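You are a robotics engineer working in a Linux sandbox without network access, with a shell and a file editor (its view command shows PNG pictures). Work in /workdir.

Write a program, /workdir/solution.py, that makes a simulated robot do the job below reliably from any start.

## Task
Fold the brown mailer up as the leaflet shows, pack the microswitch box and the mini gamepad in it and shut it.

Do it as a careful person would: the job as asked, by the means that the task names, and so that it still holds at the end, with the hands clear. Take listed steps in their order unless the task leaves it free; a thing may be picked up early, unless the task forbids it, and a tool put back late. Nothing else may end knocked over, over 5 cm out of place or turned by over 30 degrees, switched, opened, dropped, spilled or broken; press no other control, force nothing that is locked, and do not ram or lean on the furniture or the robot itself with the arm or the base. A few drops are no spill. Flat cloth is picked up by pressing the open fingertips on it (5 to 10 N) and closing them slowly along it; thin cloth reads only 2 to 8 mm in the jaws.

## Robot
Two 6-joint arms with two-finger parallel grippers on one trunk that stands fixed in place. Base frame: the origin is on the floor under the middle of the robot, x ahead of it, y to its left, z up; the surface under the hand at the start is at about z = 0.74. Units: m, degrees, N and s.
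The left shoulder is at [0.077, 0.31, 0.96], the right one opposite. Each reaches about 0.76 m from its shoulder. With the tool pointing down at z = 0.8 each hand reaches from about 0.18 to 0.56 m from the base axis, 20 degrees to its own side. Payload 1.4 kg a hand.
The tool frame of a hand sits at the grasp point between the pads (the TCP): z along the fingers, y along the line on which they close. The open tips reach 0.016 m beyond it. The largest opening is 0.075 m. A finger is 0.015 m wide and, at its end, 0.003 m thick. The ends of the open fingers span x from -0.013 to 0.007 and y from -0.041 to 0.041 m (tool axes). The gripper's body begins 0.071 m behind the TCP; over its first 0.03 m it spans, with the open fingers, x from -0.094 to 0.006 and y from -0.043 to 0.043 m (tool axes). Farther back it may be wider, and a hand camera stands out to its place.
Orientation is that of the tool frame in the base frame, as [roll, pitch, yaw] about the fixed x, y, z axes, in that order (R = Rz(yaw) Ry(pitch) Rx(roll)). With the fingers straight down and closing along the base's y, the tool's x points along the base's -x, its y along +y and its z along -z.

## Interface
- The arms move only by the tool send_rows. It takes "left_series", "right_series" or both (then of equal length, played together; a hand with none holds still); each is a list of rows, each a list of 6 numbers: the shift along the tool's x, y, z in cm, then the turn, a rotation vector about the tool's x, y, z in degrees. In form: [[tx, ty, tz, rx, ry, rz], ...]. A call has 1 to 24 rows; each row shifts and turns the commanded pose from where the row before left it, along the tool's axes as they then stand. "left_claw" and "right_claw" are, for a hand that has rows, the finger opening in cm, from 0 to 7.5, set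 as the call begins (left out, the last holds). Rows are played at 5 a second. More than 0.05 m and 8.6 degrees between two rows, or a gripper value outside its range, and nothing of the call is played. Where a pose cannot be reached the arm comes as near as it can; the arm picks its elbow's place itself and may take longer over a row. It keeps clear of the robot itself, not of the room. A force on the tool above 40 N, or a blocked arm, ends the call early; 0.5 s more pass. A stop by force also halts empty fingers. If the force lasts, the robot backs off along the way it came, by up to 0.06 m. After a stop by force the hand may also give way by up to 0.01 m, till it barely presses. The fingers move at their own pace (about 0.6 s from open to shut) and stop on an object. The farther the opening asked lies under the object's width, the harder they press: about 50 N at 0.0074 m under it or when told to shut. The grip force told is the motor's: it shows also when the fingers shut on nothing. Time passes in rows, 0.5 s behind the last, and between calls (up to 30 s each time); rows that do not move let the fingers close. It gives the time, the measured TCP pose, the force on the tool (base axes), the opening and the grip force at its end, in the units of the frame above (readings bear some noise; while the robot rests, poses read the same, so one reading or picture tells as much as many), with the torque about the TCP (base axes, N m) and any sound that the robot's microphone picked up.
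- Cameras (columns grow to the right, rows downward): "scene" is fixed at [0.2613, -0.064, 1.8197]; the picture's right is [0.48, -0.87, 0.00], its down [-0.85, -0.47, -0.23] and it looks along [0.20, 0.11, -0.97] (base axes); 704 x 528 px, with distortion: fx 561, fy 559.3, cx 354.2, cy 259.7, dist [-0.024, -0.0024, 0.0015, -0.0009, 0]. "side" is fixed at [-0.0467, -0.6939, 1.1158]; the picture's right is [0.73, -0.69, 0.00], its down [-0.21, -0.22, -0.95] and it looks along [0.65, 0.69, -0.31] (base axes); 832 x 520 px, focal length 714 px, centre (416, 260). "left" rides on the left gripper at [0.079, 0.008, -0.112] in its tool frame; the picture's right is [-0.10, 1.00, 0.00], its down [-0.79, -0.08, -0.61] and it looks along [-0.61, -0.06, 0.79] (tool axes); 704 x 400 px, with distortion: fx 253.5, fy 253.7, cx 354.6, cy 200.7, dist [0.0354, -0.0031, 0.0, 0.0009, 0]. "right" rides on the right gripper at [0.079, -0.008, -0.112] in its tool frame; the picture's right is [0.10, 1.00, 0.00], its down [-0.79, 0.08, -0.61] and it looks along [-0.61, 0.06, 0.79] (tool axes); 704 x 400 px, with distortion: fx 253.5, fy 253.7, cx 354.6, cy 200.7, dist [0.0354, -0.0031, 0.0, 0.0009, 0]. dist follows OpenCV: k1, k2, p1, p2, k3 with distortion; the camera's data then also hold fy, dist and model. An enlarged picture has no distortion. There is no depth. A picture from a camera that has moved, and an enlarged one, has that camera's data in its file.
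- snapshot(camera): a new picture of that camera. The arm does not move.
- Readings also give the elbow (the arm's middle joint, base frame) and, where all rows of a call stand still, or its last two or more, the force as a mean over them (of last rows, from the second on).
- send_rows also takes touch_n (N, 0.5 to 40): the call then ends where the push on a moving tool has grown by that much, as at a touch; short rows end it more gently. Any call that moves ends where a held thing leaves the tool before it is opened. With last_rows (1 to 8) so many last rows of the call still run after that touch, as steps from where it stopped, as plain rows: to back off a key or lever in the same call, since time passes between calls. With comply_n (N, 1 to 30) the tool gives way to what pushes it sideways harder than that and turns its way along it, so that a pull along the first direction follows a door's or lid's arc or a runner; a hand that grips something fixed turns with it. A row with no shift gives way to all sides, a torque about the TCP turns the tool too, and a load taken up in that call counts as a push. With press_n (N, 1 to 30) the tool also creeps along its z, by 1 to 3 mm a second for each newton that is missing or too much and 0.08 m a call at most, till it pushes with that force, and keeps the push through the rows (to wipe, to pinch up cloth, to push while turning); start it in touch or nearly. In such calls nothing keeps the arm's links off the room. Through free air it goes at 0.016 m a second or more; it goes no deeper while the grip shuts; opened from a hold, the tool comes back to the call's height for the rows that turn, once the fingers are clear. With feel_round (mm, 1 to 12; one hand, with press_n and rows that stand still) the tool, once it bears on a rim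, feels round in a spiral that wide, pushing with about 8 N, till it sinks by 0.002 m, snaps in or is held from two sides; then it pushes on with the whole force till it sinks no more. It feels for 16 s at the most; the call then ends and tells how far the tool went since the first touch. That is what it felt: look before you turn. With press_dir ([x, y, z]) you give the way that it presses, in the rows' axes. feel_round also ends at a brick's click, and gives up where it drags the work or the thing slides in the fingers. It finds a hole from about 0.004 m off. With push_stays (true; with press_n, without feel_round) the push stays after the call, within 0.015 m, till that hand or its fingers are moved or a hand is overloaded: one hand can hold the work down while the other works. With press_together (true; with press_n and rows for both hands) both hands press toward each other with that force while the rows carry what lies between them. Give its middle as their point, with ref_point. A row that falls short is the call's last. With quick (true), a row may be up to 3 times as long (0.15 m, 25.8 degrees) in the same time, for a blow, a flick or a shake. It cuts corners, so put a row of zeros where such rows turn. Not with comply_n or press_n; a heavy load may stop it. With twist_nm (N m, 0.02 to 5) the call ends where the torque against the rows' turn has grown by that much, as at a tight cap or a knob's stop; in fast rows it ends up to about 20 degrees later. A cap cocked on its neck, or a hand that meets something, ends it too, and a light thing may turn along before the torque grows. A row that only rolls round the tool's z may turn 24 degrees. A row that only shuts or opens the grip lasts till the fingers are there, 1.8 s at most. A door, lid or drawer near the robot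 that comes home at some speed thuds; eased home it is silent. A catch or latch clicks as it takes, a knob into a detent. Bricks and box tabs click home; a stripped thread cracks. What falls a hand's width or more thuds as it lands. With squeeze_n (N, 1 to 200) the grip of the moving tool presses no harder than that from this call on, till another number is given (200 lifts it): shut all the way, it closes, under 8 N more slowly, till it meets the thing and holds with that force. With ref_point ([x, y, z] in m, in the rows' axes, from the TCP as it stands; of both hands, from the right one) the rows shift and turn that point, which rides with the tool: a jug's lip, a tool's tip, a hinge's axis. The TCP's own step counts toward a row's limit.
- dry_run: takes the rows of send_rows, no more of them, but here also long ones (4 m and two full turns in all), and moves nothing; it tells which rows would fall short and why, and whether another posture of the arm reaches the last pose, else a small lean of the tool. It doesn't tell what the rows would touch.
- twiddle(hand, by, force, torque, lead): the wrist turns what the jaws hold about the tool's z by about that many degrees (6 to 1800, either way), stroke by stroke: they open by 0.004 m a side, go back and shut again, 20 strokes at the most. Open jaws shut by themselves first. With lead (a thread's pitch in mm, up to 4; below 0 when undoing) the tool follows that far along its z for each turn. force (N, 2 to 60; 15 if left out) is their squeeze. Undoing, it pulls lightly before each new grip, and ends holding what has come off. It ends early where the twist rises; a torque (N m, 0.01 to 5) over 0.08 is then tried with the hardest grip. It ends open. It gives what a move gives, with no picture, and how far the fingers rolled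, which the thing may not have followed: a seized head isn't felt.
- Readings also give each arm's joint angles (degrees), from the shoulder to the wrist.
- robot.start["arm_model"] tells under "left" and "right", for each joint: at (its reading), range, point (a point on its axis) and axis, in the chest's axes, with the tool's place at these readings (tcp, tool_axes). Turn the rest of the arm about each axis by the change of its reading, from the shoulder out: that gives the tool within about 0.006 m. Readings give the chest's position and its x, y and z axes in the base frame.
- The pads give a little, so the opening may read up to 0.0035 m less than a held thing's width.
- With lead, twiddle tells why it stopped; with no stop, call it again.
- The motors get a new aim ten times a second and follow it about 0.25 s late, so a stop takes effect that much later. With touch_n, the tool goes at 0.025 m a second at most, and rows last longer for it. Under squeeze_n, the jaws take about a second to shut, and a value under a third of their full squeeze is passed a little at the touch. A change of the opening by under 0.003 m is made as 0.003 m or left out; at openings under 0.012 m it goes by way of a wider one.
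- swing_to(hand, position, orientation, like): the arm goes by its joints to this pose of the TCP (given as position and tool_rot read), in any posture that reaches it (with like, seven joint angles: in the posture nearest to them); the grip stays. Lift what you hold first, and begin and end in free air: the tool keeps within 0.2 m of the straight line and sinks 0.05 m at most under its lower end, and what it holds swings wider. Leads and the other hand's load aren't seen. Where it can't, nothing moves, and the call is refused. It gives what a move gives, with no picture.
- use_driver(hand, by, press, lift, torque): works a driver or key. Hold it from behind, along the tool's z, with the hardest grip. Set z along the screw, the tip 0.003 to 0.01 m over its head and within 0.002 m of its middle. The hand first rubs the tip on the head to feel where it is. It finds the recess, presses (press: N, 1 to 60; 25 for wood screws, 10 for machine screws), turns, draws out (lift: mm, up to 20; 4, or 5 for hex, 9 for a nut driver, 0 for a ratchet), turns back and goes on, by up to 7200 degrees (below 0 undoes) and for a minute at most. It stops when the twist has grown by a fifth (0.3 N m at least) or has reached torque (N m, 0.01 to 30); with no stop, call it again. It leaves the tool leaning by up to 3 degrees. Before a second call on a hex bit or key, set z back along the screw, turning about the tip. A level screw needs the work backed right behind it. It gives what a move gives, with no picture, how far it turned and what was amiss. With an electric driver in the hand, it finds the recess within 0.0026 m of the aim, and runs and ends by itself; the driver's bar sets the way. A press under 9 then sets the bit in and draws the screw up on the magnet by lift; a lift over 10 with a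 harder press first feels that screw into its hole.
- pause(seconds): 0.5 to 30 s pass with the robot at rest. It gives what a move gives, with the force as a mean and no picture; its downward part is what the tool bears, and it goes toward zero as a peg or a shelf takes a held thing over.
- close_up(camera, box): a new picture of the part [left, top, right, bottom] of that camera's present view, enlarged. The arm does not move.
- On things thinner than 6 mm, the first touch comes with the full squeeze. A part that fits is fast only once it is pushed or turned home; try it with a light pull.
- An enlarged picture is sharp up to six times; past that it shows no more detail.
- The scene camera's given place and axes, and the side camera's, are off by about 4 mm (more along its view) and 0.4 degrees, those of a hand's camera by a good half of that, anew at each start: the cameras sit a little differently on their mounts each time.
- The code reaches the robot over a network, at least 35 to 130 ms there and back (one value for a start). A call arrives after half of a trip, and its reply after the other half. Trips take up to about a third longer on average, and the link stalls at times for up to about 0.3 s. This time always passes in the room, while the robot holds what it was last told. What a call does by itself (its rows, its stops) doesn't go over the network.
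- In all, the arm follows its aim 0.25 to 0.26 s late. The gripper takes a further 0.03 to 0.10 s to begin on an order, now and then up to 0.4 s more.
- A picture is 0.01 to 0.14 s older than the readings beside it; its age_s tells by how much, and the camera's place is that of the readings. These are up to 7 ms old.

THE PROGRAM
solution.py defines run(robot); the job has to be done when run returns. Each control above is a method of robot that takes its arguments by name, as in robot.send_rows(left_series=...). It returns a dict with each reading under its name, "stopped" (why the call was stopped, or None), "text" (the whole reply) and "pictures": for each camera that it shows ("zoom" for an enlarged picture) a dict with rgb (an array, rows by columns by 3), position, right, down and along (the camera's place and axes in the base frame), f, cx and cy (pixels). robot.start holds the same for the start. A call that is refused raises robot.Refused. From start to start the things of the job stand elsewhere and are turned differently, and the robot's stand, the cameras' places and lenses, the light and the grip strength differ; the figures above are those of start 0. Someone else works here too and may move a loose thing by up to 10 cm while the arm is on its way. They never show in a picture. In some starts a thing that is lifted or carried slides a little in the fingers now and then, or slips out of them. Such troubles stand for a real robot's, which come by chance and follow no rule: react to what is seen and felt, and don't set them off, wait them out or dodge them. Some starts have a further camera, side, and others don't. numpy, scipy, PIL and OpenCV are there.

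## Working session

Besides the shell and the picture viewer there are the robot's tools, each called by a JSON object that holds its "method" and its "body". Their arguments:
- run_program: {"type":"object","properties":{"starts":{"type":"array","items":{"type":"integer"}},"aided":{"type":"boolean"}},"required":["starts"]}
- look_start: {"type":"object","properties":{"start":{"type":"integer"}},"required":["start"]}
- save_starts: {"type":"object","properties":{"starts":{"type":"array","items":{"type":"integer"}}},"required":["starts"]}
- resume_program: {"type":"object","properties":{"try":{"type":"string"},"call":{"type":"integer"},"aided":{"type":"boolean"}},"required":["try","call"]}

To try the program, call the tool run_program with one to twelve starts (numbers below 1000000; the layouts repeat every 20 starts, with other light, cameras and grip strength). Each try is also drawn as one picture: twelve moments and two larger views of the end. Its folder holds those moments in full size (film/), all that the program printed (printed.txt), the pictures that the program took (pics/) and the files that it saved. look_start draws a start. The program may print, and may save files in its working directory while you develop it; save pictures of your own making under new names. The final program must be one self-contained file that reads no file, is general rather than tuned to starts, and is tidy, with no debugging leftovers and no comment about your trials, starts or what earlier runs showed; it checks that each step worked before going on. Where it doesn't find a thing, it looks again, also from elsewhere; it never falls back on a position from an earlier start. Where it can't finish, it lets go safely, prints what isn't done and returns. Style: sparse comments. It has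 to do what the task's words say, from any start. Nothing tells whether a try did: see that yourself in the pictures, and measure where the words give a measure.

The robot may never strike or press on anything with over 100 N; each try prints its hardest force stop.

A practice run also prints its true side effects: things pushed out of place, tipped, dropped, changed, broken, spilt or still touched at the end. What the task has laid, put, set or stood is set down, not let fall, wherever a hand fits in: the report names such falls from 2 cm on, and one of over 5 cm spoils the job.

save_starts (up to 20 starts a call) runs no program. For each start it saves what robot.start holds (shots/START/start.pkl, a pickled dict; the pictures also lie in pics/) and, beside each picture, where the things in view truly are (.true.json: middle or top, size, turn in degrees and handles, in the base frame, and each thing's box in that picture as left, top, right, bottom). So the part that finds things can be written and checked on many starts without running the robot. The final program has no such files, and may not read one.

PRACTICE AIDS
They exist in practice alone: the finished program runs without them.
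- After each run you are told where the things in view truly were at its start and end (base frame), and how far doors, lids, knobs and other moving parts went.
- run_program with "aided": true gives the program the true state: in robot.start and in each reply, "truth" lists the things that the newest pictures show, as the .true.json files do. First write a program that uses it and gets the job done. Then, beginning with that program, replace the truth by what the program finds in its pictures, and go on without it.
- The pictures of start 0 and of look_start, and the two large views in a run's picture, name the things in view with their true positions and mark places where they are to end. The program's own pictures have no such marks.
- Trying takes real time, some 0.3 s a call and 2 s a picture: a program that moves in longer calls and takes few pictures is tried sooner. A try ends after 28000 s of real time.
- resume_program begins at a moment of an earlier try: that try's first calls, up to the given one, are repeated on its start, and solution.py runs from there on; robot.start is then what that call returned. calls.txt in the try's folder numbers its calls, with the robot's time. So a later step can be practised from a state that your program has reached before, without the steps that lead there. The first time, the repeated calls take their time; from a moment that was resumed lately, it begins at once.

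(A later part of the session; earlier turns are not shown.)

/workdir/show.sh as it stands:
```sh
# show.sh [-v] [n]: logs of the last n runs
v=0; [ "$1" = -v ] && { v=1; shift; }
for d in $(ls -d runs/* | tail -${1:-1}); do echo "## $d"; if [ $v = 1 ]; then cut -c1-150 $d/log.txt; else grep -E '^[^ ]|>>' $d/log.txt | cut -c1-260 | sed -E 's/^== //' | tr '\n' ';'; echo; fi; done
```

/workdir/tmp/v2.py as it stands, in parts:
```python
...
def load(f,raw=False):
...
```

```bash
cd /workdir; sh show.sh 8
```

```text
## runs/089_start40
calib 11 11 [450.1 -83.4 -62.1] [1.3 2.4 1.3 1.7 1.4 3.3 1.8 2.1 1.9 1.7 0.9];shift [ 9.7 -4.6 -0. ];26 put_aside t16  |440 -79 -62;27 put_aside t16 ;27 PREPARE t16 ;edge 298.0 ;49 drag t44  |419 -2 -87;91 tip_base*2 t119 ;VIS! 99 drag (391 -6 -84) q0.14 e(-5 1 0) ;VIS! 112 drag (360 0 -84) q0.09 e(-7 0 0) ;118 drag t146 base=27 |356 4 -83;134 crease_back t194 ;142 stand_walls t206 ;147 RAISE_WALLS t211 ;158 fold_back_ear t232 ;169 fold_front_ear t245 ;179 hold_front t259 ;190 fold_back_ear t279 ;201 fold_front_ear t293 ;201 FOLD_EARS t293 ;225 pinch_ears t333 ;   >> heard: click;254 roll_side t377 ;264 hold_front t392 ;   >> heard: click;293 roll_side t438 ;293 ROLL_SIDES t438 ;packed? right 0.53 7 -3;packed? scene 0.60 6 -2;packed? left 0.21 14 1;packed? right 0.00 -3 -18;328 pack t485 ;334 hold_front t496 ;packed? left 0.84 -3 -2;packed? scene 0.81 -2 0;packed? left 0.09 -7 -10;packed? right 0.23 -29 4;368 pack t542 ;368 PACK_BOTH t542 ;374 hold_front t552 ;392 fold_wing t587 ;402 hold_front t601 ;415 fold_wing t630 lid=-1;415 FOLD_WINGS t630 ;436 lower_lid t659 ;   >> stopped in row 6 (right hand): the held thing left the tool; the commanded pose is now the measured one;500 tuck_in t759 ;501 CLOSE t763 ;end back=91 front=89 LBE=90 LFE=89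 LI=99 LO=90 LT=80 LW=101 lid=92 RBE=90 RFE=89 RI=97 RO=90 RT=82 RW=102 tuck=88 |393 5 -84;
## runs/089_start42
calib 10 11 [ 241.6  -69.8 -104.9] [0.8 1.8 2.6 1.4 2.  2.9 1.6 1.4 2.8 1.9];shift [-6.3 -0.6  0.1];26 put_aside t17  |248 -69 -105;43 put_aside t38 ;43 PREPARE t38 ;edge 100.0 ;72 drag t60  |347 -4 -90;94 tip_base t103 ;110 crease_back t147 ;118 stand_walls t159 ;123 RAISE_WALLS t166 ;134 fold_back_ear t187 ;145 fold_front_ear t200 ;155 hold_front t214 ;166 fold_back_ear t235 ;177 fold_front_ear t249 ;177 FOLD_EARS t249 ;201 pinch_ears t291 ;   >> heard: click;230 roll_side t336 ;240 hold_front t353 ;   >> heard: click;269 roll_side t398 ;269 ROLL_SIDES t398 ;packed? right 0.42 4 -4;packed? scene 0.62 4 -4;packed? left 0.00 686 24;packed? right 0.08 -33 -3;304 pack t448 ;310 hold_front t458 ;packed? left 0.77 -1 -3;packed? scene 0.80 -1 -3;packed? left 0.15 7 -12;packed? right 0.65 -0 -2;348 pack t506 ;348 PACK_BOTH t506 ;354 hold_front t516 ;372 fold_wing t550 ;382 hold_front t564 ;395 fold_wing t593 ;395 FOLD_WINGS t593 ;416 lower_lid t622 ;480 tuck_in t723 ;481 CLOSE t727 ;end back=91 front=89 LBE=90 LFE=89 LI=97 LO=90 LT=82 LW=101 lid=92 RBE=90 RFE=89 RI=98 RO=90 RT=81 RW=101 tuck=88 |393 -5 -84;
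## runs/089_start50
calib 11 11 [ 364.1  135.1 -127.5] [0.6 1.  2.3 1.1 1.5 1.  2.4 2.  4.5 0.9 3.1];shift [-0.6 -7.  -0.5];42 put_aside t41  |365 142 -127;44 put_aside t41 ;44 PREPARE t41 ;edge 186.0 ;91 drag*2 t84  |349 12 -91;113 tip_base t127 ;129 crease_back t171 ;137 stand_walls t183 ;142 RAISE_WALLS t190 ;153 fold_back_ear t211 ;164 fold_front_ear t225 ;174 hold_front t239 ;185 fold_back_ear t260 ;196 fold_front_ear t274 ;196 FOLD_EARS t274 ;   >> stopped in row 1 (left hand): the force on the tool passed its limit at 40 N (the readings are from after the stop); the commanded pose is now the measured one;MISHAP an arm was stopped on its way [('counted', 1741), ('pinch_ears', 1245), ('grip', 304)];244 hold_front t338 ;268 pinch_ears*2 t379 ;   >> heard: click;297 roll_side t424 ;307 hold_front t441 ;   >> heard: click;336 roll_side t486 ;336 ROLL_SIDES t486 ;packed? right 0.53 2 -1;packed? scene 0.63 5 -2;packed? left 0.37 3 1;packed? right 0.05 9 -2;375 pack t541 ;381 hold_front t554 ;packed? left 0.81 -3 -2;packed? scene 0.80 -3 -2;packed? left 0.08 22 -20;packed? right 0.26 -32 7;415 pack t599 ;415 PACK_BOTH t599 ;421 hold_front t609 ;439 fold_wing t645 ;449 hold_front t658 ;462 fold_wing t687 ;462 FOLD_WINGS t687 ;483 lower_lid t716 ;546 tuck_in t817 ;547 CLOSE t821 ;end back=91 front=89 LBE=90 LFE=89 LI=99 LO=90 LT=80 LW=102 lid=92 RBE=90 RFE=89 RI=98 RO=90 RT=81 RW=102 tuck=88 |394 5 -86;
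## runs/089_start51
calib 10 11 [ 330.    52.8 -125.1] [2.1 1.1 1.4 1.8 2.1 2.5 1.3 2.5 1.4 1.4];shift [ 5.9 -9.5 -2.6];42 put_aside t42  |324 62 -122;43 put_aside t42 ;43 PREPARE t42 ;edge 190.0 ;88 drag*2 t80  |350 17 -93;110 tip_base t122 ;132 drag t147 base=25 |338 10 -81;164 crease_back*2 t235 ;172 stand_walls t247 ;177 RAISE_WALLS t254 ;188 fold_back_ear t274 ;199 fold_front_ear t289 ;209 hold_front t303 ;220 fold_back_ear t323 ;231 fold_front_ear t337 ;231 FOLD_EARS t337 ;VIS! 259 pinch_ears (435 3 -89) back=77 q0.27 e(-1 -5 0) back/77;   >> right hand out of reach, approached as far as the arm can: row 1 (row 1: the arm can't take that pose from this posture; short by 0.0 m and 8.0 degrees);MISHAP an arm was stopped on its way [('counted', 1741), ('pinch_ears', 1236), ('grip', 304)];VIS! 286 insist (450 1 -81) back=72 front=53 q0.34 e(-1 -5 0) back/72 front/53;293 hold_front t420 ;VIS! 302 pinch_ears (449 1 -81) back=80 q0.23 e(-2 -5 0) back/80;VIS! 313 pinch_ears (452 0 -80) back=85 front=87 q0.22 e(-1 -6 0) back/85 front/87;VIS! 321 pinch_ears (461 3 -79) back=77 q0.26 e(-1 -6 0) back/77;VIS! 332 pinch_ears (462 5 -78) back=83 front=82 q0.22 e(-1 -6 0) back/83 front/82;VIS! 340 pinch_ears (476 4 -75) back=77 q0.23 e(-2 -7 0) back/77;VIS! 351 pinch_ears (477 5 -75) back=82 front=81 q0.22 e(-1 -7 0) back/82 front/81;   >> left hand out of reach, approached as far as the arm can: row 2 (row 2: the arm would meet the other arm; short by 0.008 m and 1.0 degrees);MISHAP an arm was stopped on its way [('counted', 1741), ('pinch_ears', 1244), ('go', 840)];376 hold_front t528 ;VIS! 385 pinch_ears (434 13 -69) back=57 q0.28 e(-2 -6 0) back/58;MISHAP the left hand missed the card [('counted', 1741), ('pinch_ears', 1231), ('pinch', 944)];MISHAP the left hand missed the card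 [('counted', 1741), ('roll_side', 1594), ('insist', 1742)];VIS! 420 pinch_ears (433 17 -68) back=80 q0.24 e(0 -5 0) back/80;   >> right hand out of reach, approached as far as the arm can: row 4 (row 4: the arm would meet the other arm; short by 0.01 m and 2.0 degrees);MISHAP an arm was stopped on its way [('counted', 1741), ('pinch_ears', 1235), ('go', 840)];VIS! 449 pinch_ears (434 19 -66) back=80 q0.24 e(0 -5 0) back/80;   >> right hand out of reach, approached as far as the arm can: row 2 (row 2: the arm would meet the other arm; short by 0.004 m and 1.0 degrees);MISHAP an arm was stopped on its way [('counted', 1741), ('pinch_ears', 1235), ('go', 840)];VIS! 469 insist (437 23 -63) back=79 front=89 q0.28 e(-1 -5 0) back/80 front/89;   >> right hand out of reach, approached as far as the arm can: row 2 (row 2: the arm would meet the other arm; short by 0.011 m and 2.0 degrees);MISHAP an arm was stopped on its way [('counted', 1741), ('pinch_ears', 1235), ('go', 840)];MISHAP an arm was stopped on its way [('counted', 1741), ('roll_side', 1594), ('insist', 1742)];VIS! 506 insist (440 27 -59) back=79 RO=15 q0.27 e(0 -4 0) back/80 RO/1;   >> right hand out of reach, approached as far as the arm can: row 1 (row 1: the arm would meet the other arm; short by 0.005 m and 1.0 degrees);MISHAP an arm was stopped on its way [('counted', 1741), ('pinch_ears', 1235), ('go', 840)];   >> right hand out of reach, approached as far as the arm can: row 4 (row 4: the arm would meet the other arm; short by 0.005 m and 1.0 degrees);MISHAP an arm was stopped on its way [('counted', 1741), ('pinch_ears', 1235), ('go', 840)];   >> right hand out of reach, approached as far as the arm can: row 4 (row 4: the arm would meet the other arm; short by 0.004 m and 1.0 degrees);MISHAP an arm was stopped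 on its way [('counted', 1741), ('pinch_ears', 1235), ('go', 840)];MISHAP an arm was stopped on its way [('counted', 1741), ('roll_side', 1594), ('insist', 1742)];VIS! 598 insist (443 30 -55) back=79 RO=20 q0.25 e(0 -4 0) back/80 RO/1;ERR Failed('an arm was stopped on its way') [('<lambda>', 1746), ('roll_sides', 1600), ('bring', 963), ('insist', 1742), ('insist', 960)];end back=80 front=89 LBE=86 LFE=68 LW=-1 lid=-1 RBE=88 RFE=86 RO=1 |437 44 -53;
## runs/089_start52
calib 11 11 [491.9 122.4 -89.1] [0.6 1.8 3.8 0.9 3.7 1.8 3.3 1.9 3.5 1.1 3. ];shift [ 0.6 -2.   0.5];42 put_aside t43  |491 124 -90;43 put_aside t43 ;43 PREPARE t43 ;edge 284.0 ;84 drag*2 t93  |415 4 -90;106 tip_base t138 ;126 drag t162 base=27 |350 6 -85;158 crease_back*2 t257 ;166 stand_walls t270 ;171 RAISE_WALLS t277 ;182 fold_back_ear t299 ;193 fold_front_ear t313 ;203 hold_front t328 ;214 fold_back_ear t350 ;225 fold_front_ear t364 ;225 FOLD_EARS t364 ;249 pinch_ears t408 ;   >> heard: click;278 roll_side t454 ;288 hold_front t471 ;   >> heard: click;317 roll_side t517 ;317 ROLL_SIDES t517 ;packed? right 0.65 2 -4;packed? scene 0.68 0 -5;packed? left 0.00 687 22;packed? right 0.18 -26 -3;351 pack t565 ;357 hold_front t576 ;MISHAP the left hand cannot reach its place [('counted', 1741), ('pack', 1379), ('pick', 1321)];MISHAP the left hand cannot reach its place [('counted', 1741), ('pack', 1379), ('pick', 1321)];MISHAP the left hand cannot reach its place [('counted', 1741), ('pack', 1379), ('pick', 1321)];MISHAP the left hand cannot reach its place [('counted', 1741), ('pack', 1379), ('pick', 1321)];ERR Failed('the left hand cannot reach its place') [('<lambda>', 1746), ('pack_both', 1605), ('insist', 1742), ('insist', 960)];end back=89 front=90 LBE=89 LFE=90 LI=98 LO=90 LT=81 lid=-1 RBE=89 RFE=90 RI=99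 RO=90 RT=81 |398 -6 -64;
## runs/089_start53
calib 11 11 [330.1 -58.4 -98.8] [1.1 1.1 0.9 1.9 2.3 2.1 1.8 2.1 1.7 2.6 1.9];shift [ 6.9 -0.2  0.3];26 put_aside t18  |323 -58 -99;43 put_aside t42 ;43 PREPARE t42 ;edge 144.0 ;71 drag t64  |338 -1 -91;93 tip_base t107 ;109 crease_back t152 ;MISHAP the left hand cannot reach its place [('counted', 1741), ('stand_walls', 1123), ('fly', 844)];MISHAP the left hand cannot reach its place [('counted', 1741), ('stand_walls', 1123), ('fly', 844)];ERR Failed('the left hand cannot reach its place') [('<lambda>', 1746), ('raise_walls', 1579), ('bring', 963), ('insist', 1742), ('insist', 960)];end back=2 front=90 RO=1 |339 -4 -89;
## runs/089_start56
calib 11 11 [ 257.   -26.1 -122.5] [0.4 1.3 1.8 1.6 1.9 2.4 1.8 2.2 1.2 1.9 1.4];shift [-5.5  0.6  0.5];28 put_aside t17  |263 -27 -123;29 put_aside t17 ;29 PREPARE t17 ;edge 140.0 ;58 drag t48  |348 -4 -90;80 tip_base t91 ;96 crease_back t136 ;104 stand_walls t148 ;109 RAISE_WALLS t155 ;120 fold_back_ear t176 ;131 fold_front_ear t190 ;141 hold_front t204 ;152 fold_back_ear t226 ;163 fold_front_ear t240 ;163 FOLD_EARS t240 ;187 pinch_ears t281 ;   >> heard: click;216 roll_side t327 ;226 hold_front t343 ;   >> heard: click;255 roll_side t389 ;255 ROLL_SIDES t389 ;packed? right 0.44 6 -2;packed? scene 0.54 5 0;packed? left 0.25 -1 -1;packed? right 0.08 -4 -0;295 pack t441 ;301 hold_front t454 ;packed? left 0.73 -4 -2;packed? scene 0.83 -3 -1;packed? left 0.15 24 -27;packed? right 0.25 10 18;335 pack t498 ;335 PACK_BOTH t498 ;341 hold_front t509 ;359 fold_wing t544 ;369 hold_front t558 ;382 fold_wing t587 ;382 FOLD_WINGS t587 ;403 lower_lid t618 ;467 tuck_in t720 ;468 CLOSE t724 ;end back=91 front=89 LBE=90 LFE=89 LI=98 LO=90 LT=81 LW=101 lid=92 RBE=90 RFE=89 RI=94 RO=90 RT=86 RW=102 tuck=88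 |406 -4 -85;
## runs/089_start59
calib 11 11 [335.2  -3.3 -58.2] [0.7 1.5 1.6 2.5 1.7 1.9 1.7 1.2 2.4 1.5 2. ];shift [-8.5 -0.5  0.3];42 put_aside t43  |344 -3 -58;43 put_aside t43 ;43 PREPARE t43 ;edge 134.0 ;76 drag t71  |351 0 -88;98 tip_base t116 ;114 crease_back t161 ;122 stand_walls t174 ;127 RAISE_WALLS t182 ;138 fold_back_ear t204 ;149 fold_front_ear t218 ;159 hold_front t233 ;170 fold_back_ear t255 ;181 fold_front_ear t270 ;181 FOLD_EARS t270 ;205 pinch_ears t314 ;   >> heard: click;235 roll_side t364 ;245 hold_front t382 ;   >> heard: click;274 roll_side t431 ;274 ROLL_SIDES t431 ;packed? right 0.40 2 -1;packed? scene 0.70 2 -1;packed? left 0.45 -1 -1;packed? right 0.03 4 -5;314 pack t488 ;320 hold_front t502 ;packed? left 0.82 -8 -1;packed? scene 0.80 -7 0;packed? left 0.07 -11 -11;packed? right 0.67 -5 7;358 pack t555 ;358 PACK_BOTH t555 ;364 hold_front t566 ;382 fold_wing t602 ;392 hold_front t616 ;405 fold_wing t646 ;405 FOLD_WINGS t646 ;426 lower_lid t678 ;   >> stopped in row 6 (right hand): the held thing left the tool; the commanded pose is now the measured one;490 tuck_in t786 ;491 CLOSE t790 ;end back=91 front=89 LBE=90 LFE=89 LI=97 LO=90 LT=82 LW=102 lid=92 RBE=90 RFE=89 RI=99 RO=90 RT=80 RW=102 tuck=88 |404 0 -86;
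```

```bash
cd /workdir && grep -A62 'FOLD_EARS' runs/089_start51/log.txt | cut -c1-170; echo; grep -A24 'FOLD_EARS' runs/089_start50/log.txt | cut -c1-170
```

```text
== 231 FOLD_EARS t337 
  draw_back_up l(-86 34 87)e(-2 -2 -3)F(0 1 -1)w26 
  draw_back_up l(-86 47 44)e(-2 -1 -3)F(1 3 -1)w26 
  draw_back_up l(-86 21 31)e(-1 -4 -8)F(3 2 -8)w2 back=93 front=92
  see 240 pinch_ears (424 -1 -90) back=80 q0.25 e(-1 -5 0) back/80
  pinch_ears r(40 -57 33)e(0 0 0)F(0 -2 -11)w2 back=80 front=79
  pinch_ears l(-86 8 14)e(0 -2 -2)F(2 3 -1)w18 
  pinch_ears l(-86 8 14)e(0 -2 -2)F(0 -1 -1)w18 
  pinch_ears l(-86 8 14)e(0 -1 0)F(3 3 -3)w18 
  pinch_ears l(-86 6 6)e(0 -8 -7)F(-1 -2 -18)w2 r(40 -50 34)e(1 1 0)F(-4 4 -11)w3 back=85 front=87
  pinch_ears r(40 -50 34)e(1 0 1)F(-4 5 -2)w3 
  see 251 pinch_ears (424 -1 -90) back=85 front=87 q0.24 e(-1 -4 0) back/85 front/87
  pinch_ears l(-86 6 6)e(-1 -1 -4)F(4 3 -2)w2 
  pinch_ears l(-86 6 22)e(2 -1 4)F(-4 -4 4)w18 back=79 front=56 |434 16 -84
  pinch_ears r(41 -52 33)e(-1 1 -7)F(0 -3 -10)w3 back=77 front=86 |431 18 -86
VIS! 259 pinch_ears (435 3 -89) back=77 q0.27 e(-1 -5 0) back/77
  pinch_ears r(35 -65 38)e(1 -2 -2)F(-1 -2 -11)w3 front=72
  pinch_ears l(-86 9 18)e(1 -4 -4)F(-1 0 0)w18 back=75
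  pinch_ears l(-86 9 18)e(0 -1 -1)F(1 1 0)w18 
  pinch_ears l(-86 9 18)e(1 -1 0)F(0 -1 -1)w18 
  pinch_ears l(-86 6 6)e(8 -21 -15)F(5 -3 -23)w2 r(35 -53 41)e(3 0 3)F(-3 8 -11)w6 back=71 front=76 LBE=86 LFE=81 |434 20 -84
  pinch_ears r(35 -54 40)e(3 1 2)F(-3 5 4)w5 LBE=84 LFE=78 |440 17 -81
   >> right hand out of reach, approached as far as the arm can: row 1 (row 1: the arm can't take that pose from this posture; short by 0.0 m and 8.0 degrees)
MISHAP an arm was stopped on its way [('counted', 1741), ('pinch_ears', 1236), ('grip', 304)]
  back_off r(60 -55 75)e(1 0 2)F(0 3 1)w42 front=53 LFE=75 |445 16 -79
  back_off r(110 -55 100)e(0 2 4)F(1 3 2)w42 
  back_off l(-97 -3 57)e(1 -2 1)F(-6 -5 3)w14 
  back_off l(-147 -3 82)e(-3 -2 1)F(-2 -3 1)w14 
VIS! 286 insist (450 1 -81) back=72 front=53 q0.34 e(-1 -5 0) back/72 front/53
  hold_front r(40 -68 30)e(-1 2 -1)F(-2 3 -2)w35 
  hold_front r(40 -50 34)e(-1 1 0)F(0 3 -9)w2 front=89
  hold_front r(41 -51 34)e(0 -1 0)F(0 4 -13)w2 
  see 293 hold_front (450 2 -81) back=72 q0.29 e(-1 -5 0) back/72
== 293 hold_front t420 
  draw_back_up l(-86 20 82)e(-1 2 -2)F(-1 0 -2)w26 
  draw_back_up l(-86 40 42)e(1 0 -1)F(4 6 -2)w26 
  draw_back_up l(-86 21 31)e(-1 -3 -7)F(-1 -2 -4)w2 back=93 front=93 LBE=88 lid=-2
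VIS! 302 pinch_ears (449 1 -81) back=80 q0.23 e(-2 -5 0) back/80
  pinch_ears r(41 -57 33)e(0 0 0)F(2 -3 -10)w2 back=80 front=78
  pinch_ears l(-86 8 14)e(1 -2 -3)F(0 0 -1)w18 LFE=77
  pinch_ears l(-86 8 14)e(-1 -1 -2)F(0 -2 -3)w18 
  pinch_ears l(-86 8 14)e(0 0 0)F(4 5 -2)w18 
  pinch_ears l(-86 6 6)e(-2 -10 -7)F(1 -1 -19)w2 r(41 -50 34)e(1 1 1)F(-1 5 -11)w3 back=85 front=87 LFE=87
  pinch_ears r(41 -50 34)e(1 0 0)F(-2 9 -2)w3 
VIS! 313 pinch_ears (452 0 -80) back=85 front=87 q0.22 e(-1 -6 0) back/85 front/87
  pinch_ears l(-86 6 6)e(1 -2 -5)F(-2 -2 -2)w2  |448 16 -77
  pinch_ears l(-86 6 22)e(4 -2 5)F(1 0 1)w18 back=79 front=57 |458 20 -73
  pinch_ears r(41 -53 34)e(-1 2 -8)F(1 -2 -11)w3 back=77 front=86 |456 19 -76
VIS! 321 pinch_ears (461 3 -79) back=77 q0.26 e(-1 -6 0) back/77
  pinch_ears r(35 -64 40)e(0 -2 -1)F(-3 -1 -10)w3 front=72
  pinch_ears l(-86 9 18)e(0 -3 -5)F(0 0 -1)w18 
  pinch_ears l(-86 9 18)e(0 0 -1)F(-4 -3 0)w18 
  pinch_ears l(-86 9 18)e(2 0 1)F(-1 0 -1)w18 
  pinch_ears l(-86 6 6)e(14 -12 -6)F(-2 -5 -22)w3 r(35 -51 42)e(2 -1 0)F(-2 6 -11)w4 back=83 front=83 LBE=74 LFE=74
  pinch_ears r(35 -52 42)e(2 -2 1)F(1 8 -2)w4 
VIS! 332 pinch_ears (462 5 -78) back=83 front=82 q0.22 e(-1 -6 0) back/83 front/82
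  pinch_ears l(-86 6 6)e(7 0 -6)F(0 -1 -4)w3 LFE=76 |454 16 -78
  pinch_ears l(-86 6 22)e(3 0 5)F(3 3 1)w18 back=79 front=56 |469 18 -74
  pinch_ears r(37 -57 42)e(-2 3 -10)F(0 -1 -12)w2 back=77 front=84 |472 20 -73
VIS! 340 pinch_ears (476 4 -75) back=77 q0.23 e(-2 -7 0) back/77
  pinch_ears r(27 -69 49)e(0 -3 -2)F(0 -2 -10)w2 front=72
  pinch_ears l(-86 6 19)e(2 1 -8)F(5 6 -3)w18 LBE=72 LFE=78 lid=0
  pinch_ears l(-86 6 19)e(0 0 3)F(-2 -1 -1)w18 LBE=75

== 196 FOLD_EARS t274 
  draw_back_up l(-87 35 87)e(0 1 -4)F(0 0 -2)w26 
  draw_back_up l(-86 47 44)e(-1 3 0)F(0 1 -3)w26 
  draw_back_up l(-86 21 31)e(2 -4 -6)F(1 0 -7)w2 back=93 front=92
  see 205 pinch_ears (416 -1 -91) back=80 q0.19 e(-2 0 0) back/80
  pinch_ears r(38 -58 34)e(0 0 -1)F(1 -2 -10)w3 back=80 front=79
  pinch_ears l(-86 8 14)e(1 0 0)F(4 6 -2)w18 
  pinch_ears l(-86 8 14)e(1 1 0)F(0 2 -1)w18 
  pinch_ears l(-86 8 14)e(1 1 1)F(2 2 -2)w18 
  pinch_ears l(-86 6 6)e(1 -3 -4)F(-1 -2 -18)w2 r(38 -51 35)e(1 1 0)F(-3 6 -11)w3 back=86 front=87
  pinch_ears r(38 -52 35)e(1 0 1)F(1 0 -2)w3 
  see 216 pinch_ears (416 -2 -90) back=85 front=88 q0.10 e(-2 -1 0) back/86 front/87
  pinch_ears l(-86 6 6)e(1 -1 -4)F(2 1 -3)w2 
   >> stopped in row 1 (left hand): the force on the tool passed its limit at 40 N (the readings are from after the stop); the commanded pose is now the measured one
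MISHAP an arm was stopped on its way [('counted', 1741), ('pinch_ears', 1245), ('grip', 304)]
  back_off r(67 -53 71)e(1 0 2)F(1 1 1)w42 back=79 front=53 |434 10 -85
  back_off r(117 -53 96)e(-1 -1 1)F(1 -2 2)w42 
  back_off l(-87 -17 48)e(-1 -1 2)F(-1 -3 2)w20 
  back_off l(-137 -17 73)e(-2 -3 1)F(-2 0 0)w20 LFE=84
  see 237 insist (432 2 -85) back=79 front=53 q0.32 e(-2 -1 0) back/79 front/53
  hold_front r(40 -68 29)e(-2 1 -1)F(-2 2 -2)w35 
  hold_front r(40 -50 34)e(-2 0 0)F(-2 4 -10)w3 front=89
  hold_front r(42 -50 34)e(0 -1 0)F(0 2 -15)w3 
  see 244 hold_front (432 2 -86) back=77 q0.26 e(-1 0 0) back/78
== 244 hold_front t338 
```

```bash
cd /workdir && for d in runs/08[179]_*; do echo $d; grep -E 'pinch_ears l\(-86 6 6\).* r\(|pinch_ears \(' $d/log.txt | cut -c1-150 | head -4;  grep -E '^  seat' $d/log.txt | grep -oE '(back|front|[RL][TI])=[0-9]+' | tr '\n' ' '; echo; done
```

```text
runs/081_start0
  pinch_ears l(-86 6 6)e(-1 -6 -4)F(0 -2 -16)w2 r(40 -48 35)e(1 0 0)F(-2 7 -11)w3 back=86 front=87 LBE=91 LFE=91
RI=59 RI=111 RT=69 RI=104 RT=76 RI=101 RT=79 RI=99 RT=81 LI=110 LT=70 LI=107 LT=73 LI=103 LT=77 LI=100 LT=80 LI=98 
runs/081_start1
  pinch_ears l(-86 6 6)e(2 -6 -5)F(0 -3 -17)w2 r(39 -52 36)e(1 1 1)F(-2 6 -13)w3 back=86 front=87 LBE=86 LFE=85
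RI=60 RI=108 RT=73 RI=105 RT=75 RI=100 RT=80 RI=96 RT=85 front=91 
runs/081_start2

runs/081_start3
  pinch_ears l(-86 6 6)e(-7 -7 -1)F(-3 -4 -14)w2 r(40 -49 30)e(0 0 0)F(-4 5 -13)w2 back=86 front=88 LBE=98 LFE=97
RI=109 RT=71 RI=105 RT=75 RI=102 RT=78 RT=80 RT=78 
runs/087_start22

runs/087_start24
  see 201 pinch_ears (414 -3 -91) back=81 q0.16 e(0 2 0) back/81
  pinch_ears l(-86 6 6)e(1 -4 -2)F(-1 -1 -15)w2 r(41 -51 35)e(1 0 0)F(-3 4 -13)w2 back=88 front=88 LBE=87
  see 212 pinch_ears (415 -4 -91) back=88 front=89 q0.12 e(1 1 0) back/88 front/89
RI=58 RI=109 RT=71 RI=103 RT=77 RI=101 RT=80 RI=99 RI=97 RT=83 LI=111 LT=69 LI=105 LT=76 LI=100 LT=80 LT=82 LI=98 
runs/087_start26
  see 209 pinch_ears (420 -1 -90) back=81 q0.15 e(-1 -1 0) back/81
  pinch_ears l(-86 6 6)e(-3 -9 -4)F(-2 -3 -18)w2 r(40 -54 38)e(1 1 0)F(1 2 -8)w3 back=86 front=86 LBE=90 LFE=90
  see 220 pinch_ears (421 -1 -90) back=86 front=86 q0.10 e(-1 0 0) back/86 front/86
RI=60 RI=109 RT=71 RI=106 RT=74 RI=104 RT=77 RI=97 RT=83 RI=93 RT=88 RI=98 RT=83 LI=111 LT=69 LI=108 LT=72 LI=104 LT=77 LI=100 LT=80 LI=104 LT=77 LI=102 
runs/087_start33

runs/089_start40
  see 210 pinch_ears (421 -1 -90) back=81 q0.19 e(0 0 0) back/80
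  pinch_ears l(-86 6 6)e(-4 -3 -2)F(-1 -2 -18)w2 r(44 -48 34)e(0 0 0)F(-1 5 -11)w2 back=90 front=90 LBE=90 LFE=90
  see 221 pinch_ears (422 -1 -90) back=90 front=89 q0.10 e(1 0 0) back/90 front/90
RI=108 RT=72 RI=106 RT=74 RI=101 RT=80 RI=99 RT=82 LI=57 LI=110 LT=70 LI=107 LT=74 LI=102 LT=78 LI=100 LT=80 
runs/089_start42
  see 186 pinch_ears (414 -6 -91) back=80 q0.16 e(-1 1 0) back/80
  pinch_ears l(-86 6 6)e(1 -2 -2)F(0 0 -16)w2 r(41 -51 35)e(0 0 0)F(-2 4 -10)w2 back=88 front=88 LBE=87 LFE=87
  see 197 pinch_ears (415 -7 -91) back=88 front=89 q0.09 e(0 0 0) back/88 front/88
RI=56 RI=108 RT=72 RI=106 RT=74 RI=101 RT=79 RT=81 RI=99 LI=108 LT=73 LI=105 LT=75 LI=100 LT=81 LI=98 
runs/089_start50
  see 205 pinch_ears (416 -1 -91) back=80 q0.19 e(-2 0 0) back/80
  pinch_ears l(-86 6 6)e(1 -3 -4)F(-1 -2 -18)w2 r(38 -51 35)e(1 1 0)F(-3 6 -11)w3 back=86 front=87
  see 216 pinch_ears (416 -2 -90) back=85 front=88 q0.10 e(-2 -1 0) back/86 front/87
  see 253 pinch_ears (432 3 -86) back=80 q0.21 e(-3 1 0) back/80
RI=58 RI=111 RT=70 RI=107 RT=73 RI=102 RT=78 RI=100 RT=80 LI=58 LI=111 LT=69 LI=108 LT=73 LI=103 LT=78 LI=100 LT=80 back=89 
runs/089_start51
  see 240 pinch_ears (424 -1 -90) back=80 q0.25 e(-1 -5 0) back/80
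  pinch_ears l(-86 6 6)e(0 -8 -7)F(-1 -2 -18)w2 r(40 -50 34)e(1 1 0)F(-4 4 -11)w3 back=85 front=87
  see 251 pinch_ears (424 -1 -90) back=85 front=87 q0.24 e(-1 -4 0) back/85 front/87
VIS! 259 pinch_ears (435 3 -89) back=77 q0.27 e(-1 -5 0) back/77

runs/089_start52
  see 234 pinch_ears (417 -3 -91) back=80 q0.20 e(1 -1 0) back/80
  pinch_ears l(-86 6 6)e(-3 -3 -2)F(-1 -2 -17)w2 r(41 -51 36)e(1 0 0)F(-3 5 -9)w3 back=86 front=87 LFE=88
  see 245 pinch_ears (417 -3 -91) back=86 front=88 q0.15 e(1 -1 0) back/86 front/87
RI=57 RI=108 RT=72 RI=106 RT=74 RI=101 RT=79 RI=99 LI=110 LT=70 LI=107 LT=73 LI=103 LT=77 LI=100 LT=80 LI=98 
runs/089_start53

runs/089_start56
  see 172 pinch_ears (420 0 -90) back=81 q0.23 e(-1 1 0) back/81
  pinch_ears l(-86 6 6)e(0 -4 -2)F(0 -1 -15)w2 r(37 -51 37)e(1 0 0)F(-3 4 -10)w2 back=88 front=88 LFE=89
  see 183 pinch_ears (421 0 -90) back=88 front=89 q0.23 e(0 1 0) back/88 front/88
RI=58 RI=110 RT=70 RI=106 RT=74 RI=102 RT=78 RI=98 RT=83 RI=94 RT=87 LI=109 LT=71 LI=107 LT=74 LI=102 LT=78 LI=100 LT=81 
runs/089_start59
  see 190 pinch_ears (417 -3 -91) back=81 q0.24 e(-1 1 0) back/81
  pinch_ears l(-86 6 6)e(-3 -3 -2)F(-1 -2 -14)w2 r(40 -48 34)e(0 0 1)F(-2 5 -11)w3 back=89 front=88 LFE=90
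  see 201 pinch_ears (418 -4 -91) back=89 front=89 q0.24 e(-1 1 0) back/89 front/89
RI=58 RI=111 RT=69 RI=109 RT=71 RI=105 RT=76 RI=102 RT=78 RT=80 RI=100 LI=110 LT=70 LI=102 LT=78 LI=100 LT=80 LT=82 LI=98 
```

```bash
cd /workdir && for s in 51 52 53; do echo "## $s"; sed -n '/tip_base t/,/RAISE_WALLS/p' runs/089_start$s/log.txt | grep -v tips | cut -c1-150 | head -42; done
```

```text
## 51
== 110 tip_base t122 
   slip [-4.7 -3.9  5. ] [ 1.3 -0.9 -2.6]
  see 119 drag (345 4 -86) q0.09 e(-3 -1 0) 
   slip [ -6.6 -14.5   5.5] [-4.9  2.9 -1.8]
  see 126 drag (341 1 -84) q0.07 e(-4 0 0) 
   slip [ -6.6 -14.4   5.3] [-5.6  4.4 -2.9]
  see 132 drag (339 0 -83) q0.25 e(-5 -1 0) 
== 132 drag t147 base=25 |338 10 -81
  crease_back l(-150 170 130)e(3 2 1)F(1 9 0)w0 
  press l(-40 243 12)e(1 -1 -4)F(0 2 -2)w0 
  press l(-40 243 4)e(2 -1 -8)F(5 12 -11)w0 
  press l(-42 244 12)e(0 -2 -2)F(-2 -5 -12)w0 
  crease_back r(65 -107 124)e(-1 3 4)F(-4 1 -2)w0 
  crease_back r(45 23 160)e(-5 -9 3)F(0 2 1)w0 
  crease_back r(45 110 65)e(-5 -11 0)F(0 1 -1)w0 
  crease_back r(45 122 53)e(-9 -26 -4)F(-2 4 0)w0 
  crease_back r(105 -37 156)e(1 1 2)F(5 -2 2)w0 
  crease_back l(-242 24 182)e(1 -5 -1)F(-1 -3 -1)w0 
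  see 148 crease_back (343 0 -83) base=25 q0.31 e(-1 0 0) base/25
  crease_back l(-150 170 130)e(1 1 -1)F(3 9 0)w0 
  press l(-40 243 12)e(3 -2 -5)F(4 12 -3)w0 
  press l(-40 243 4)e(4 -1 -9)F(1 1 -10)w0 
  press l(-44 244 13)e(-1 -1 -2)F(0 -2 -12)w0 
  crease_back r(65 -116 108)e(-1 3 4)F(-4 2 0)w0 
  crease_back r(45 23 160)e(-1 -4 2)F(-1 6 -1)w0 back=-7 base=80 front=3 lid=6
  crease_back r(45 110 65)e(0 -19 -11)F(1 -1 -4)w0 back=-3 base=138 lid=4
  crease_back r(45 122 53)e(-2 -20 -15)F(-5 11 -4)w0 back=-12 base=150 front=-3 lid=12 RBE=-4
  crease_back r(105 -37 156)e(0 0 3)F(2 -2 0)w0 back=0 base=80 front=-1 lid=0 RBE=0
  crease_back l(-244 24 183)e(0 -5 -1)F(-1 -3 -1)w0 
  see 164 crease_back (344 -2 -83) base=80 q0.34 e(-1 -2 1) base/80
== 164 crease_back*2 t235 
  stand_walls l(-40 21 174)e(-1 0 -2)F(-1 -1 -3)w44 
  stand_walls l(-40 29 127)e(-1 -1 -2)F(-1 -3 -3)w44 
  stand_walls l(-40 -52 26)e(0 -2 -3)F(1 1 -10)w2 back=70 base=0 front=89
  stand_walls l(-40 -49 29)e(0 0 -1)F(-1 1 -13)w2 
  see 172 stand_walls (342 1 -84) back=70 q0.27 e(-1 -1 0) back/70
== 172 stand_walls t247 
  raise_walls l(-36 -45 30)e(0 0 -1)F(1 3 -15)w2  |418 13 -88
  see 177 raise_walls (423 -1 -90) back=71 q0.26 e(-1 -4 0) back/71
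== 177 RAISE_WALLS t254 
## 52
== 106 tip_base t138 
   slip [-1.8 -6.8  2.3] [ 2.2 -9.1 -0.6]
  see 114 drag (373 2 -86) q0.10 e(-3 -1 0) 
   slip [ 0.5 -8.9  3.4] [ 0.8 -7.5 -0.1]
  see 120 drag (349 2 -85) q0.07 e(-3 -1 0) 
   slip [ -0.4 -16.5   2.9] [  0.8 -10.4  -0.4]
  see 126 drag (348 2 -85) q0.21 e(-3 -1 0) 
== 126 drag t162 base=27 |350 6 -85
  crease_back l(-150 170 130)e(0 0 -3)F(1 -2 -2)w0 
  press l(-40 243 12)e(0 -1 -4)F(-1 -3 -1)w0 
  press l(-40 243 4)e(1 2 -5)F(0 -1 -8)w0 
  press l(-41 241 9)e(-1 0 0)F(2 5 -12)w0 
  crease_back r(65 -106 126)e(-3 4 1)F(-4 4 1)w0 
  crease_back r(45 23 160)e(-2 -9 1)F(-1 5 1)w0 
  crease_back r(45 110 65)e(-3 -12 -3)F(0 2 -2)w0 
  crease_back r(45 122 53)e(-7 -25 -6)F(-1 3 0)w0 
  crease_back r(105 -37 156)e(4 -2 -1)F(4 -2 0)w0 
  crease_back l(-241 21 179)e(0 -1 0)F(0 -6 0)w0 
  see 142 crease_back (352 2 -85) base=27 q0.26 e(1 -1 0) base/27
  crease_back l(-150 170 130)e(-2 0 -3)F(2 10 1)w0 
  press l(-40 243 12)e(2 -3 -4)F(-1 -2 -3)w0 
  press l(-40 243 4)e(2 1 -4)F(5 11 -9)w0 
  press l(-42 242 8)e(-1 -1 -1)F(0 1 -13)w0 
  crease_back r(65 -113 114)e(-2 4 2)F(-3 2 1)w0 
  crease_back r(45 23 160)e(-1 -3 2)F(-1 3 -1)w0 back=-7 base=80 front=3 lid=7
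  crease_back r(45 110 65)e(1 -18 -11)F(0 0 -3)w0 back=-4 base=138 lid=3
  crease_back r(45 122 53)e(0 -21 -15)F(-1 7 -4)w0 back=-14 base=151 front=-1 lid=13 RBE=-3
  crease_back r(105 -37 156)e(3 0 0)F(2 -2 0)w0 back=0 base=80 lid=0 RBE=0
  crease_back l(-242 22 178)e(0 -1 0)F(-1 -1 1)w0 
  see 158 crease_back (353 1 -84) base=80 q0.30 e(2 -1 0) base/80
== 158 crease_back*2 t257 
  stand_walls l(-40 20 174)e(-2 0 -3)F(-2 -2 -4)w45 
  stand_walls l(-40 29 126)e(-4 1 -2)F(-4 -5 -1)w45 
  stand_walls l(-40 -52 26)e(-2 1 -2)F(2 1 -8)w2 back=70 base=0 front=89
  stand_walls l(-38 -53 28)e(0 0 -1)F(2 0 -10)w2 
  see 166 stand_walls (352 2 -85) back=70 q0.26 e(0 -2 0) back/70
== 166 stand_walls t270 
  raise_walls l(-34 -53 28)e(0 0 0)F(4 5 -12)w2  |415 0 -91
  see 171 raise_walls (416 -3 -90) back=70 q0.23 e(1 -1 0) back/70
== 171 RAISE_WALLS t277 
## 53
== 93 tip_base t107 
  crease_back l(-150 170 130)e(2 1 -1)F(-1 10 1)w0 
  press l(-40 243 12)e(1 2 -3)F(0 0 -1)w0 
  press l(-40 243 4)e(3 3 -4)F(2 5 -9)w0 
  press l(-43 240 8)e(-2 0 0)F(3 8 -13)w0 
  crease_back r(65 -106 126)e(-3 1 1)F(-2 1 -1)w0 
  crease_back r(45 23 160)e(-2 -6 0)F(-2 4 0)w0 back=-7 base=80 front=3 lid=7
  crease_back r(45 110 65)e(0 -22 -13)F(-3 8 -2)w0 back=-4 base=139 lid=4
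  crease_back r(45 122 53)e(-1 -23 -16)F(-1 5 -6)w0 back=-11 base=150 front=-3 lid=11 RBE=-3
  crease_back r(105 -37 156)e(-2 -2 0)F(5 -4 -1)w0 back=0 base=82 front=-1 lid=0 RBE=-5
  crease_back l(-243 20 178)e(0 -1 2)F(-1 -3 -1)w0 RBE=0
  see 109 crease_back (348 -6 -88) base=81 q0.30 e(1 -1 0) base/82
== 109 crease_back t152 
  stand_walls l(-40 25 174)e(-2 0 -1)F(-1 -1 -2)w45 
  stand_walls l(-40 32 127)e(0 1 -2)F(0 2 -1)w45 
  stand_walls l(-40 -52 26)e(-2 1 -3)F(2 4 -10)w2 back=2 base=0 front=88
  stand_walls l(-38 -52 28)e(0 0 -1)F(0 0 -13)w2 
  see 117 stand_walls (346 -5 -89) back=1 q0.28 e(0 -1 0) back/2
MISHAP the left hand cannot reach its place [('counted', 1741), ('stand_walls', 1123), ('fly', 844)]
  back_off l(-34 -51 29)e(0 -1 0)F(2 -2 -10)w2 front=90
  see 125 insist (346 -5 -89) base=0 front=90 back=0 q0.29 e(0 -1 0) base/0 front/90 back/2
MISHAP the left hand cannot reach its place [('counted', 1741), ('stand_walls', 1123), ('fly', 844)]
  back_off l(-34 -52 29)e(0 0 0)F(3 1 -14)w2 
  see 133 insist (346 -5 -89) base=0 front=90 back=0 q0.29 e(1 -1 0) base/0 front/90 back/2
ERR Failed('the left hand cannot reach its place') [('<lambda>', 1746), ('raise_walls', 1579), ('bring', 963), ('insist', 1742), ('insist', 960)]
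end back=2 front=90 RO=1 |339 -4 -89
```

```bash
cd /workdir && cat > tmp/ck.py <<'E'
import pickle,glob,sys,numpy as np
np.set_printoptions(precision=1,suppress=True,linewidth=200)
for d in sorted(glob.glob(sys.argv[1])):
    f=sorted(glob.glob(d+'/ck_*.pkl'))
    if not f: continue
    st=pickle.load(open(f[0],'rb')); print(d[-7:],'scene',st['scene_error'],'shift',st['job'].get('shift'))
    for h in st['err']: print('    ',h[0],st['err'][h])
E
python3 tmp/ck.py 'runs/089*'; ls runs/089_start53/film | head -20
```

```text
start40 scene [ 2.7 -1.   3.1 -0.1 -0.4 -0.5] shift [ 9.7 -4.6 -0. ]
     l [ 0.2  0.7 -0.4 -2.2  0.1 -0.  -0.3 -0.8  1.1  0.1  0.1  0.  -0.8 -0.5  0.2  0.2 -0.7 -0.1]
     r [ 0.4  0.3 -0.1 -2.   2.3 -2.7  0.6 -0.9  0.3 -0.3  0.   0.   0.4  0.6  0.   0.2 -0.7  0.1]
start42 scene [-2.7 -2.2  3.9 -0.5  0.3  0.1] shift [-6.3 -0.6  0.1]
     l [-0.4  0.4 -0.1  1.9 -0.1  3.1 -2.4 -0.4  0.8 -0.  -0.1 -0.   0.3  3.2 -0.   0.1 -0.3  0.2]
     r [ 0.   0.2 -0.4  1.5 -0.5 -0.2  4.6 -1.6 -2.5  0.  -0.3  0.   0.  -2.4 -0.6 -0.2  0.   0. ]
start50 scene [-1.2  1.3  2.8  0.3  0.2 -0.4] shift [-0.6 -7.  -0.5]
     l [-0.  -0.1 -0.  -0.1 -2.   0.1  1.2 -0.2 -1.1 -0.  -0.1  0.  -0.4  0.4  0.5  0.2 -0.4  0. ]
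     r [-0.2  0.7  0.8  0.3  2.3  0.7 -1.4  0.7  0.7  0.1 -0.3 -0.   0.5 -0.6 -1.5  0.2 -0.9 -0.1]
start51 scene [ 1.4 -3.8 -1.7 -0.2 -0.2 -2.2] shift [ 5.9 -9.5 -2.6]
     l [ 1.1 -1.   0.9 -5.3 -2.1 -0.7  1.1 -0.1 -2.7  0.   0.   0.  -2.6  1.5 -0.3 -0.5 -0.5 -0.4]
     r [-2.3  0.5  0.6  1.6 -0.8  3.3  1.9  0.9  0.3 -0.2 -0.1 -0.   2.2 -0.9 -0.8  0.3 -0.5 -0.6]
start52 scene [ 0.4 -2.3  0.9 -0.4 -0.1  0.7] shift [ 0.6 -2.   0.5]
     l [-0.5  0.5  0.3  0.  -1.3  8.3  0.6  2.7  0.4  0.  -0.3 -0.1  0.8  1.6 -0.2  0.1 -1.   0.2]
     r [ 0.5  0.4  0.1 -1.   2.3 -0.8  4.8 -0.  -5.6 -0.1 -0.1 -0.  -0.9 -1.2 -0.9  0.2 -0.4  0.2]
start53 scene [ 3.5  3.4 -0.9  0.4 -0.4  0.4] shift [ 6.9 -0.2  0.3]
     l [-0.6  0.4 -1.   0.3 -0.9 -0.6  6.6  0.4 -0.5 -0.1 -0.2 -0.   1.2  0.8 -0.2 -0.  -0.   0.2]
     r [ 0.5  0.3  0.1 -2.7  1.4 -0.9  2.2  2.5 -2.5 -0.2 -0.1 -0.1 -1.8 -1.4  0.4  0.1 -0.6  0.2]
start56 scene [-0.6  0.6  1.6  0.2  0.3  0.1] shift [-5.5  0.6  0.5]
     l [-0.   0.2  0.1  1.2  0.4 -2.4  2.   1.3  0.2  0.1 -0.1 -0.   0.3 -0.6 -0.8  0.2 -0.6  0. ]
     r [ 0.3  0.3 -0.4  1.4  0.3 -2.9  1.3 -0.3 -1.4 -0.1 -0.  -0.  -0.2  0.5 -0.5 -0.3 -0.3  0.1]
start59 scene [-0.7  1.   0.4  0.1  0.2  0.2] shift [-8.5 -0.5  0.3]
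     l [-0.3 -0.2  0.4  2.4  0.   1.6  2.9  0.7  1.2  0.   0.  -0.   0.5  0.9 -0.9  0.  -0.1  0.1]
     r [ 0.1  0.6  0.3  1.   0.2 -0.3 -0.4 -0.1 -0.8 -0.3 -0.1  0.  -0.4 -1.1 -1.5  0.1 -0.9  0. ]
00_0s.png
01_18s.png
02_22s.png
03_24s.png
04_41s.png
05_57s.png
06_69s.png
07_88s.png
08_112s.png
09_139s.png
10_158s.png
11_181s.png
```

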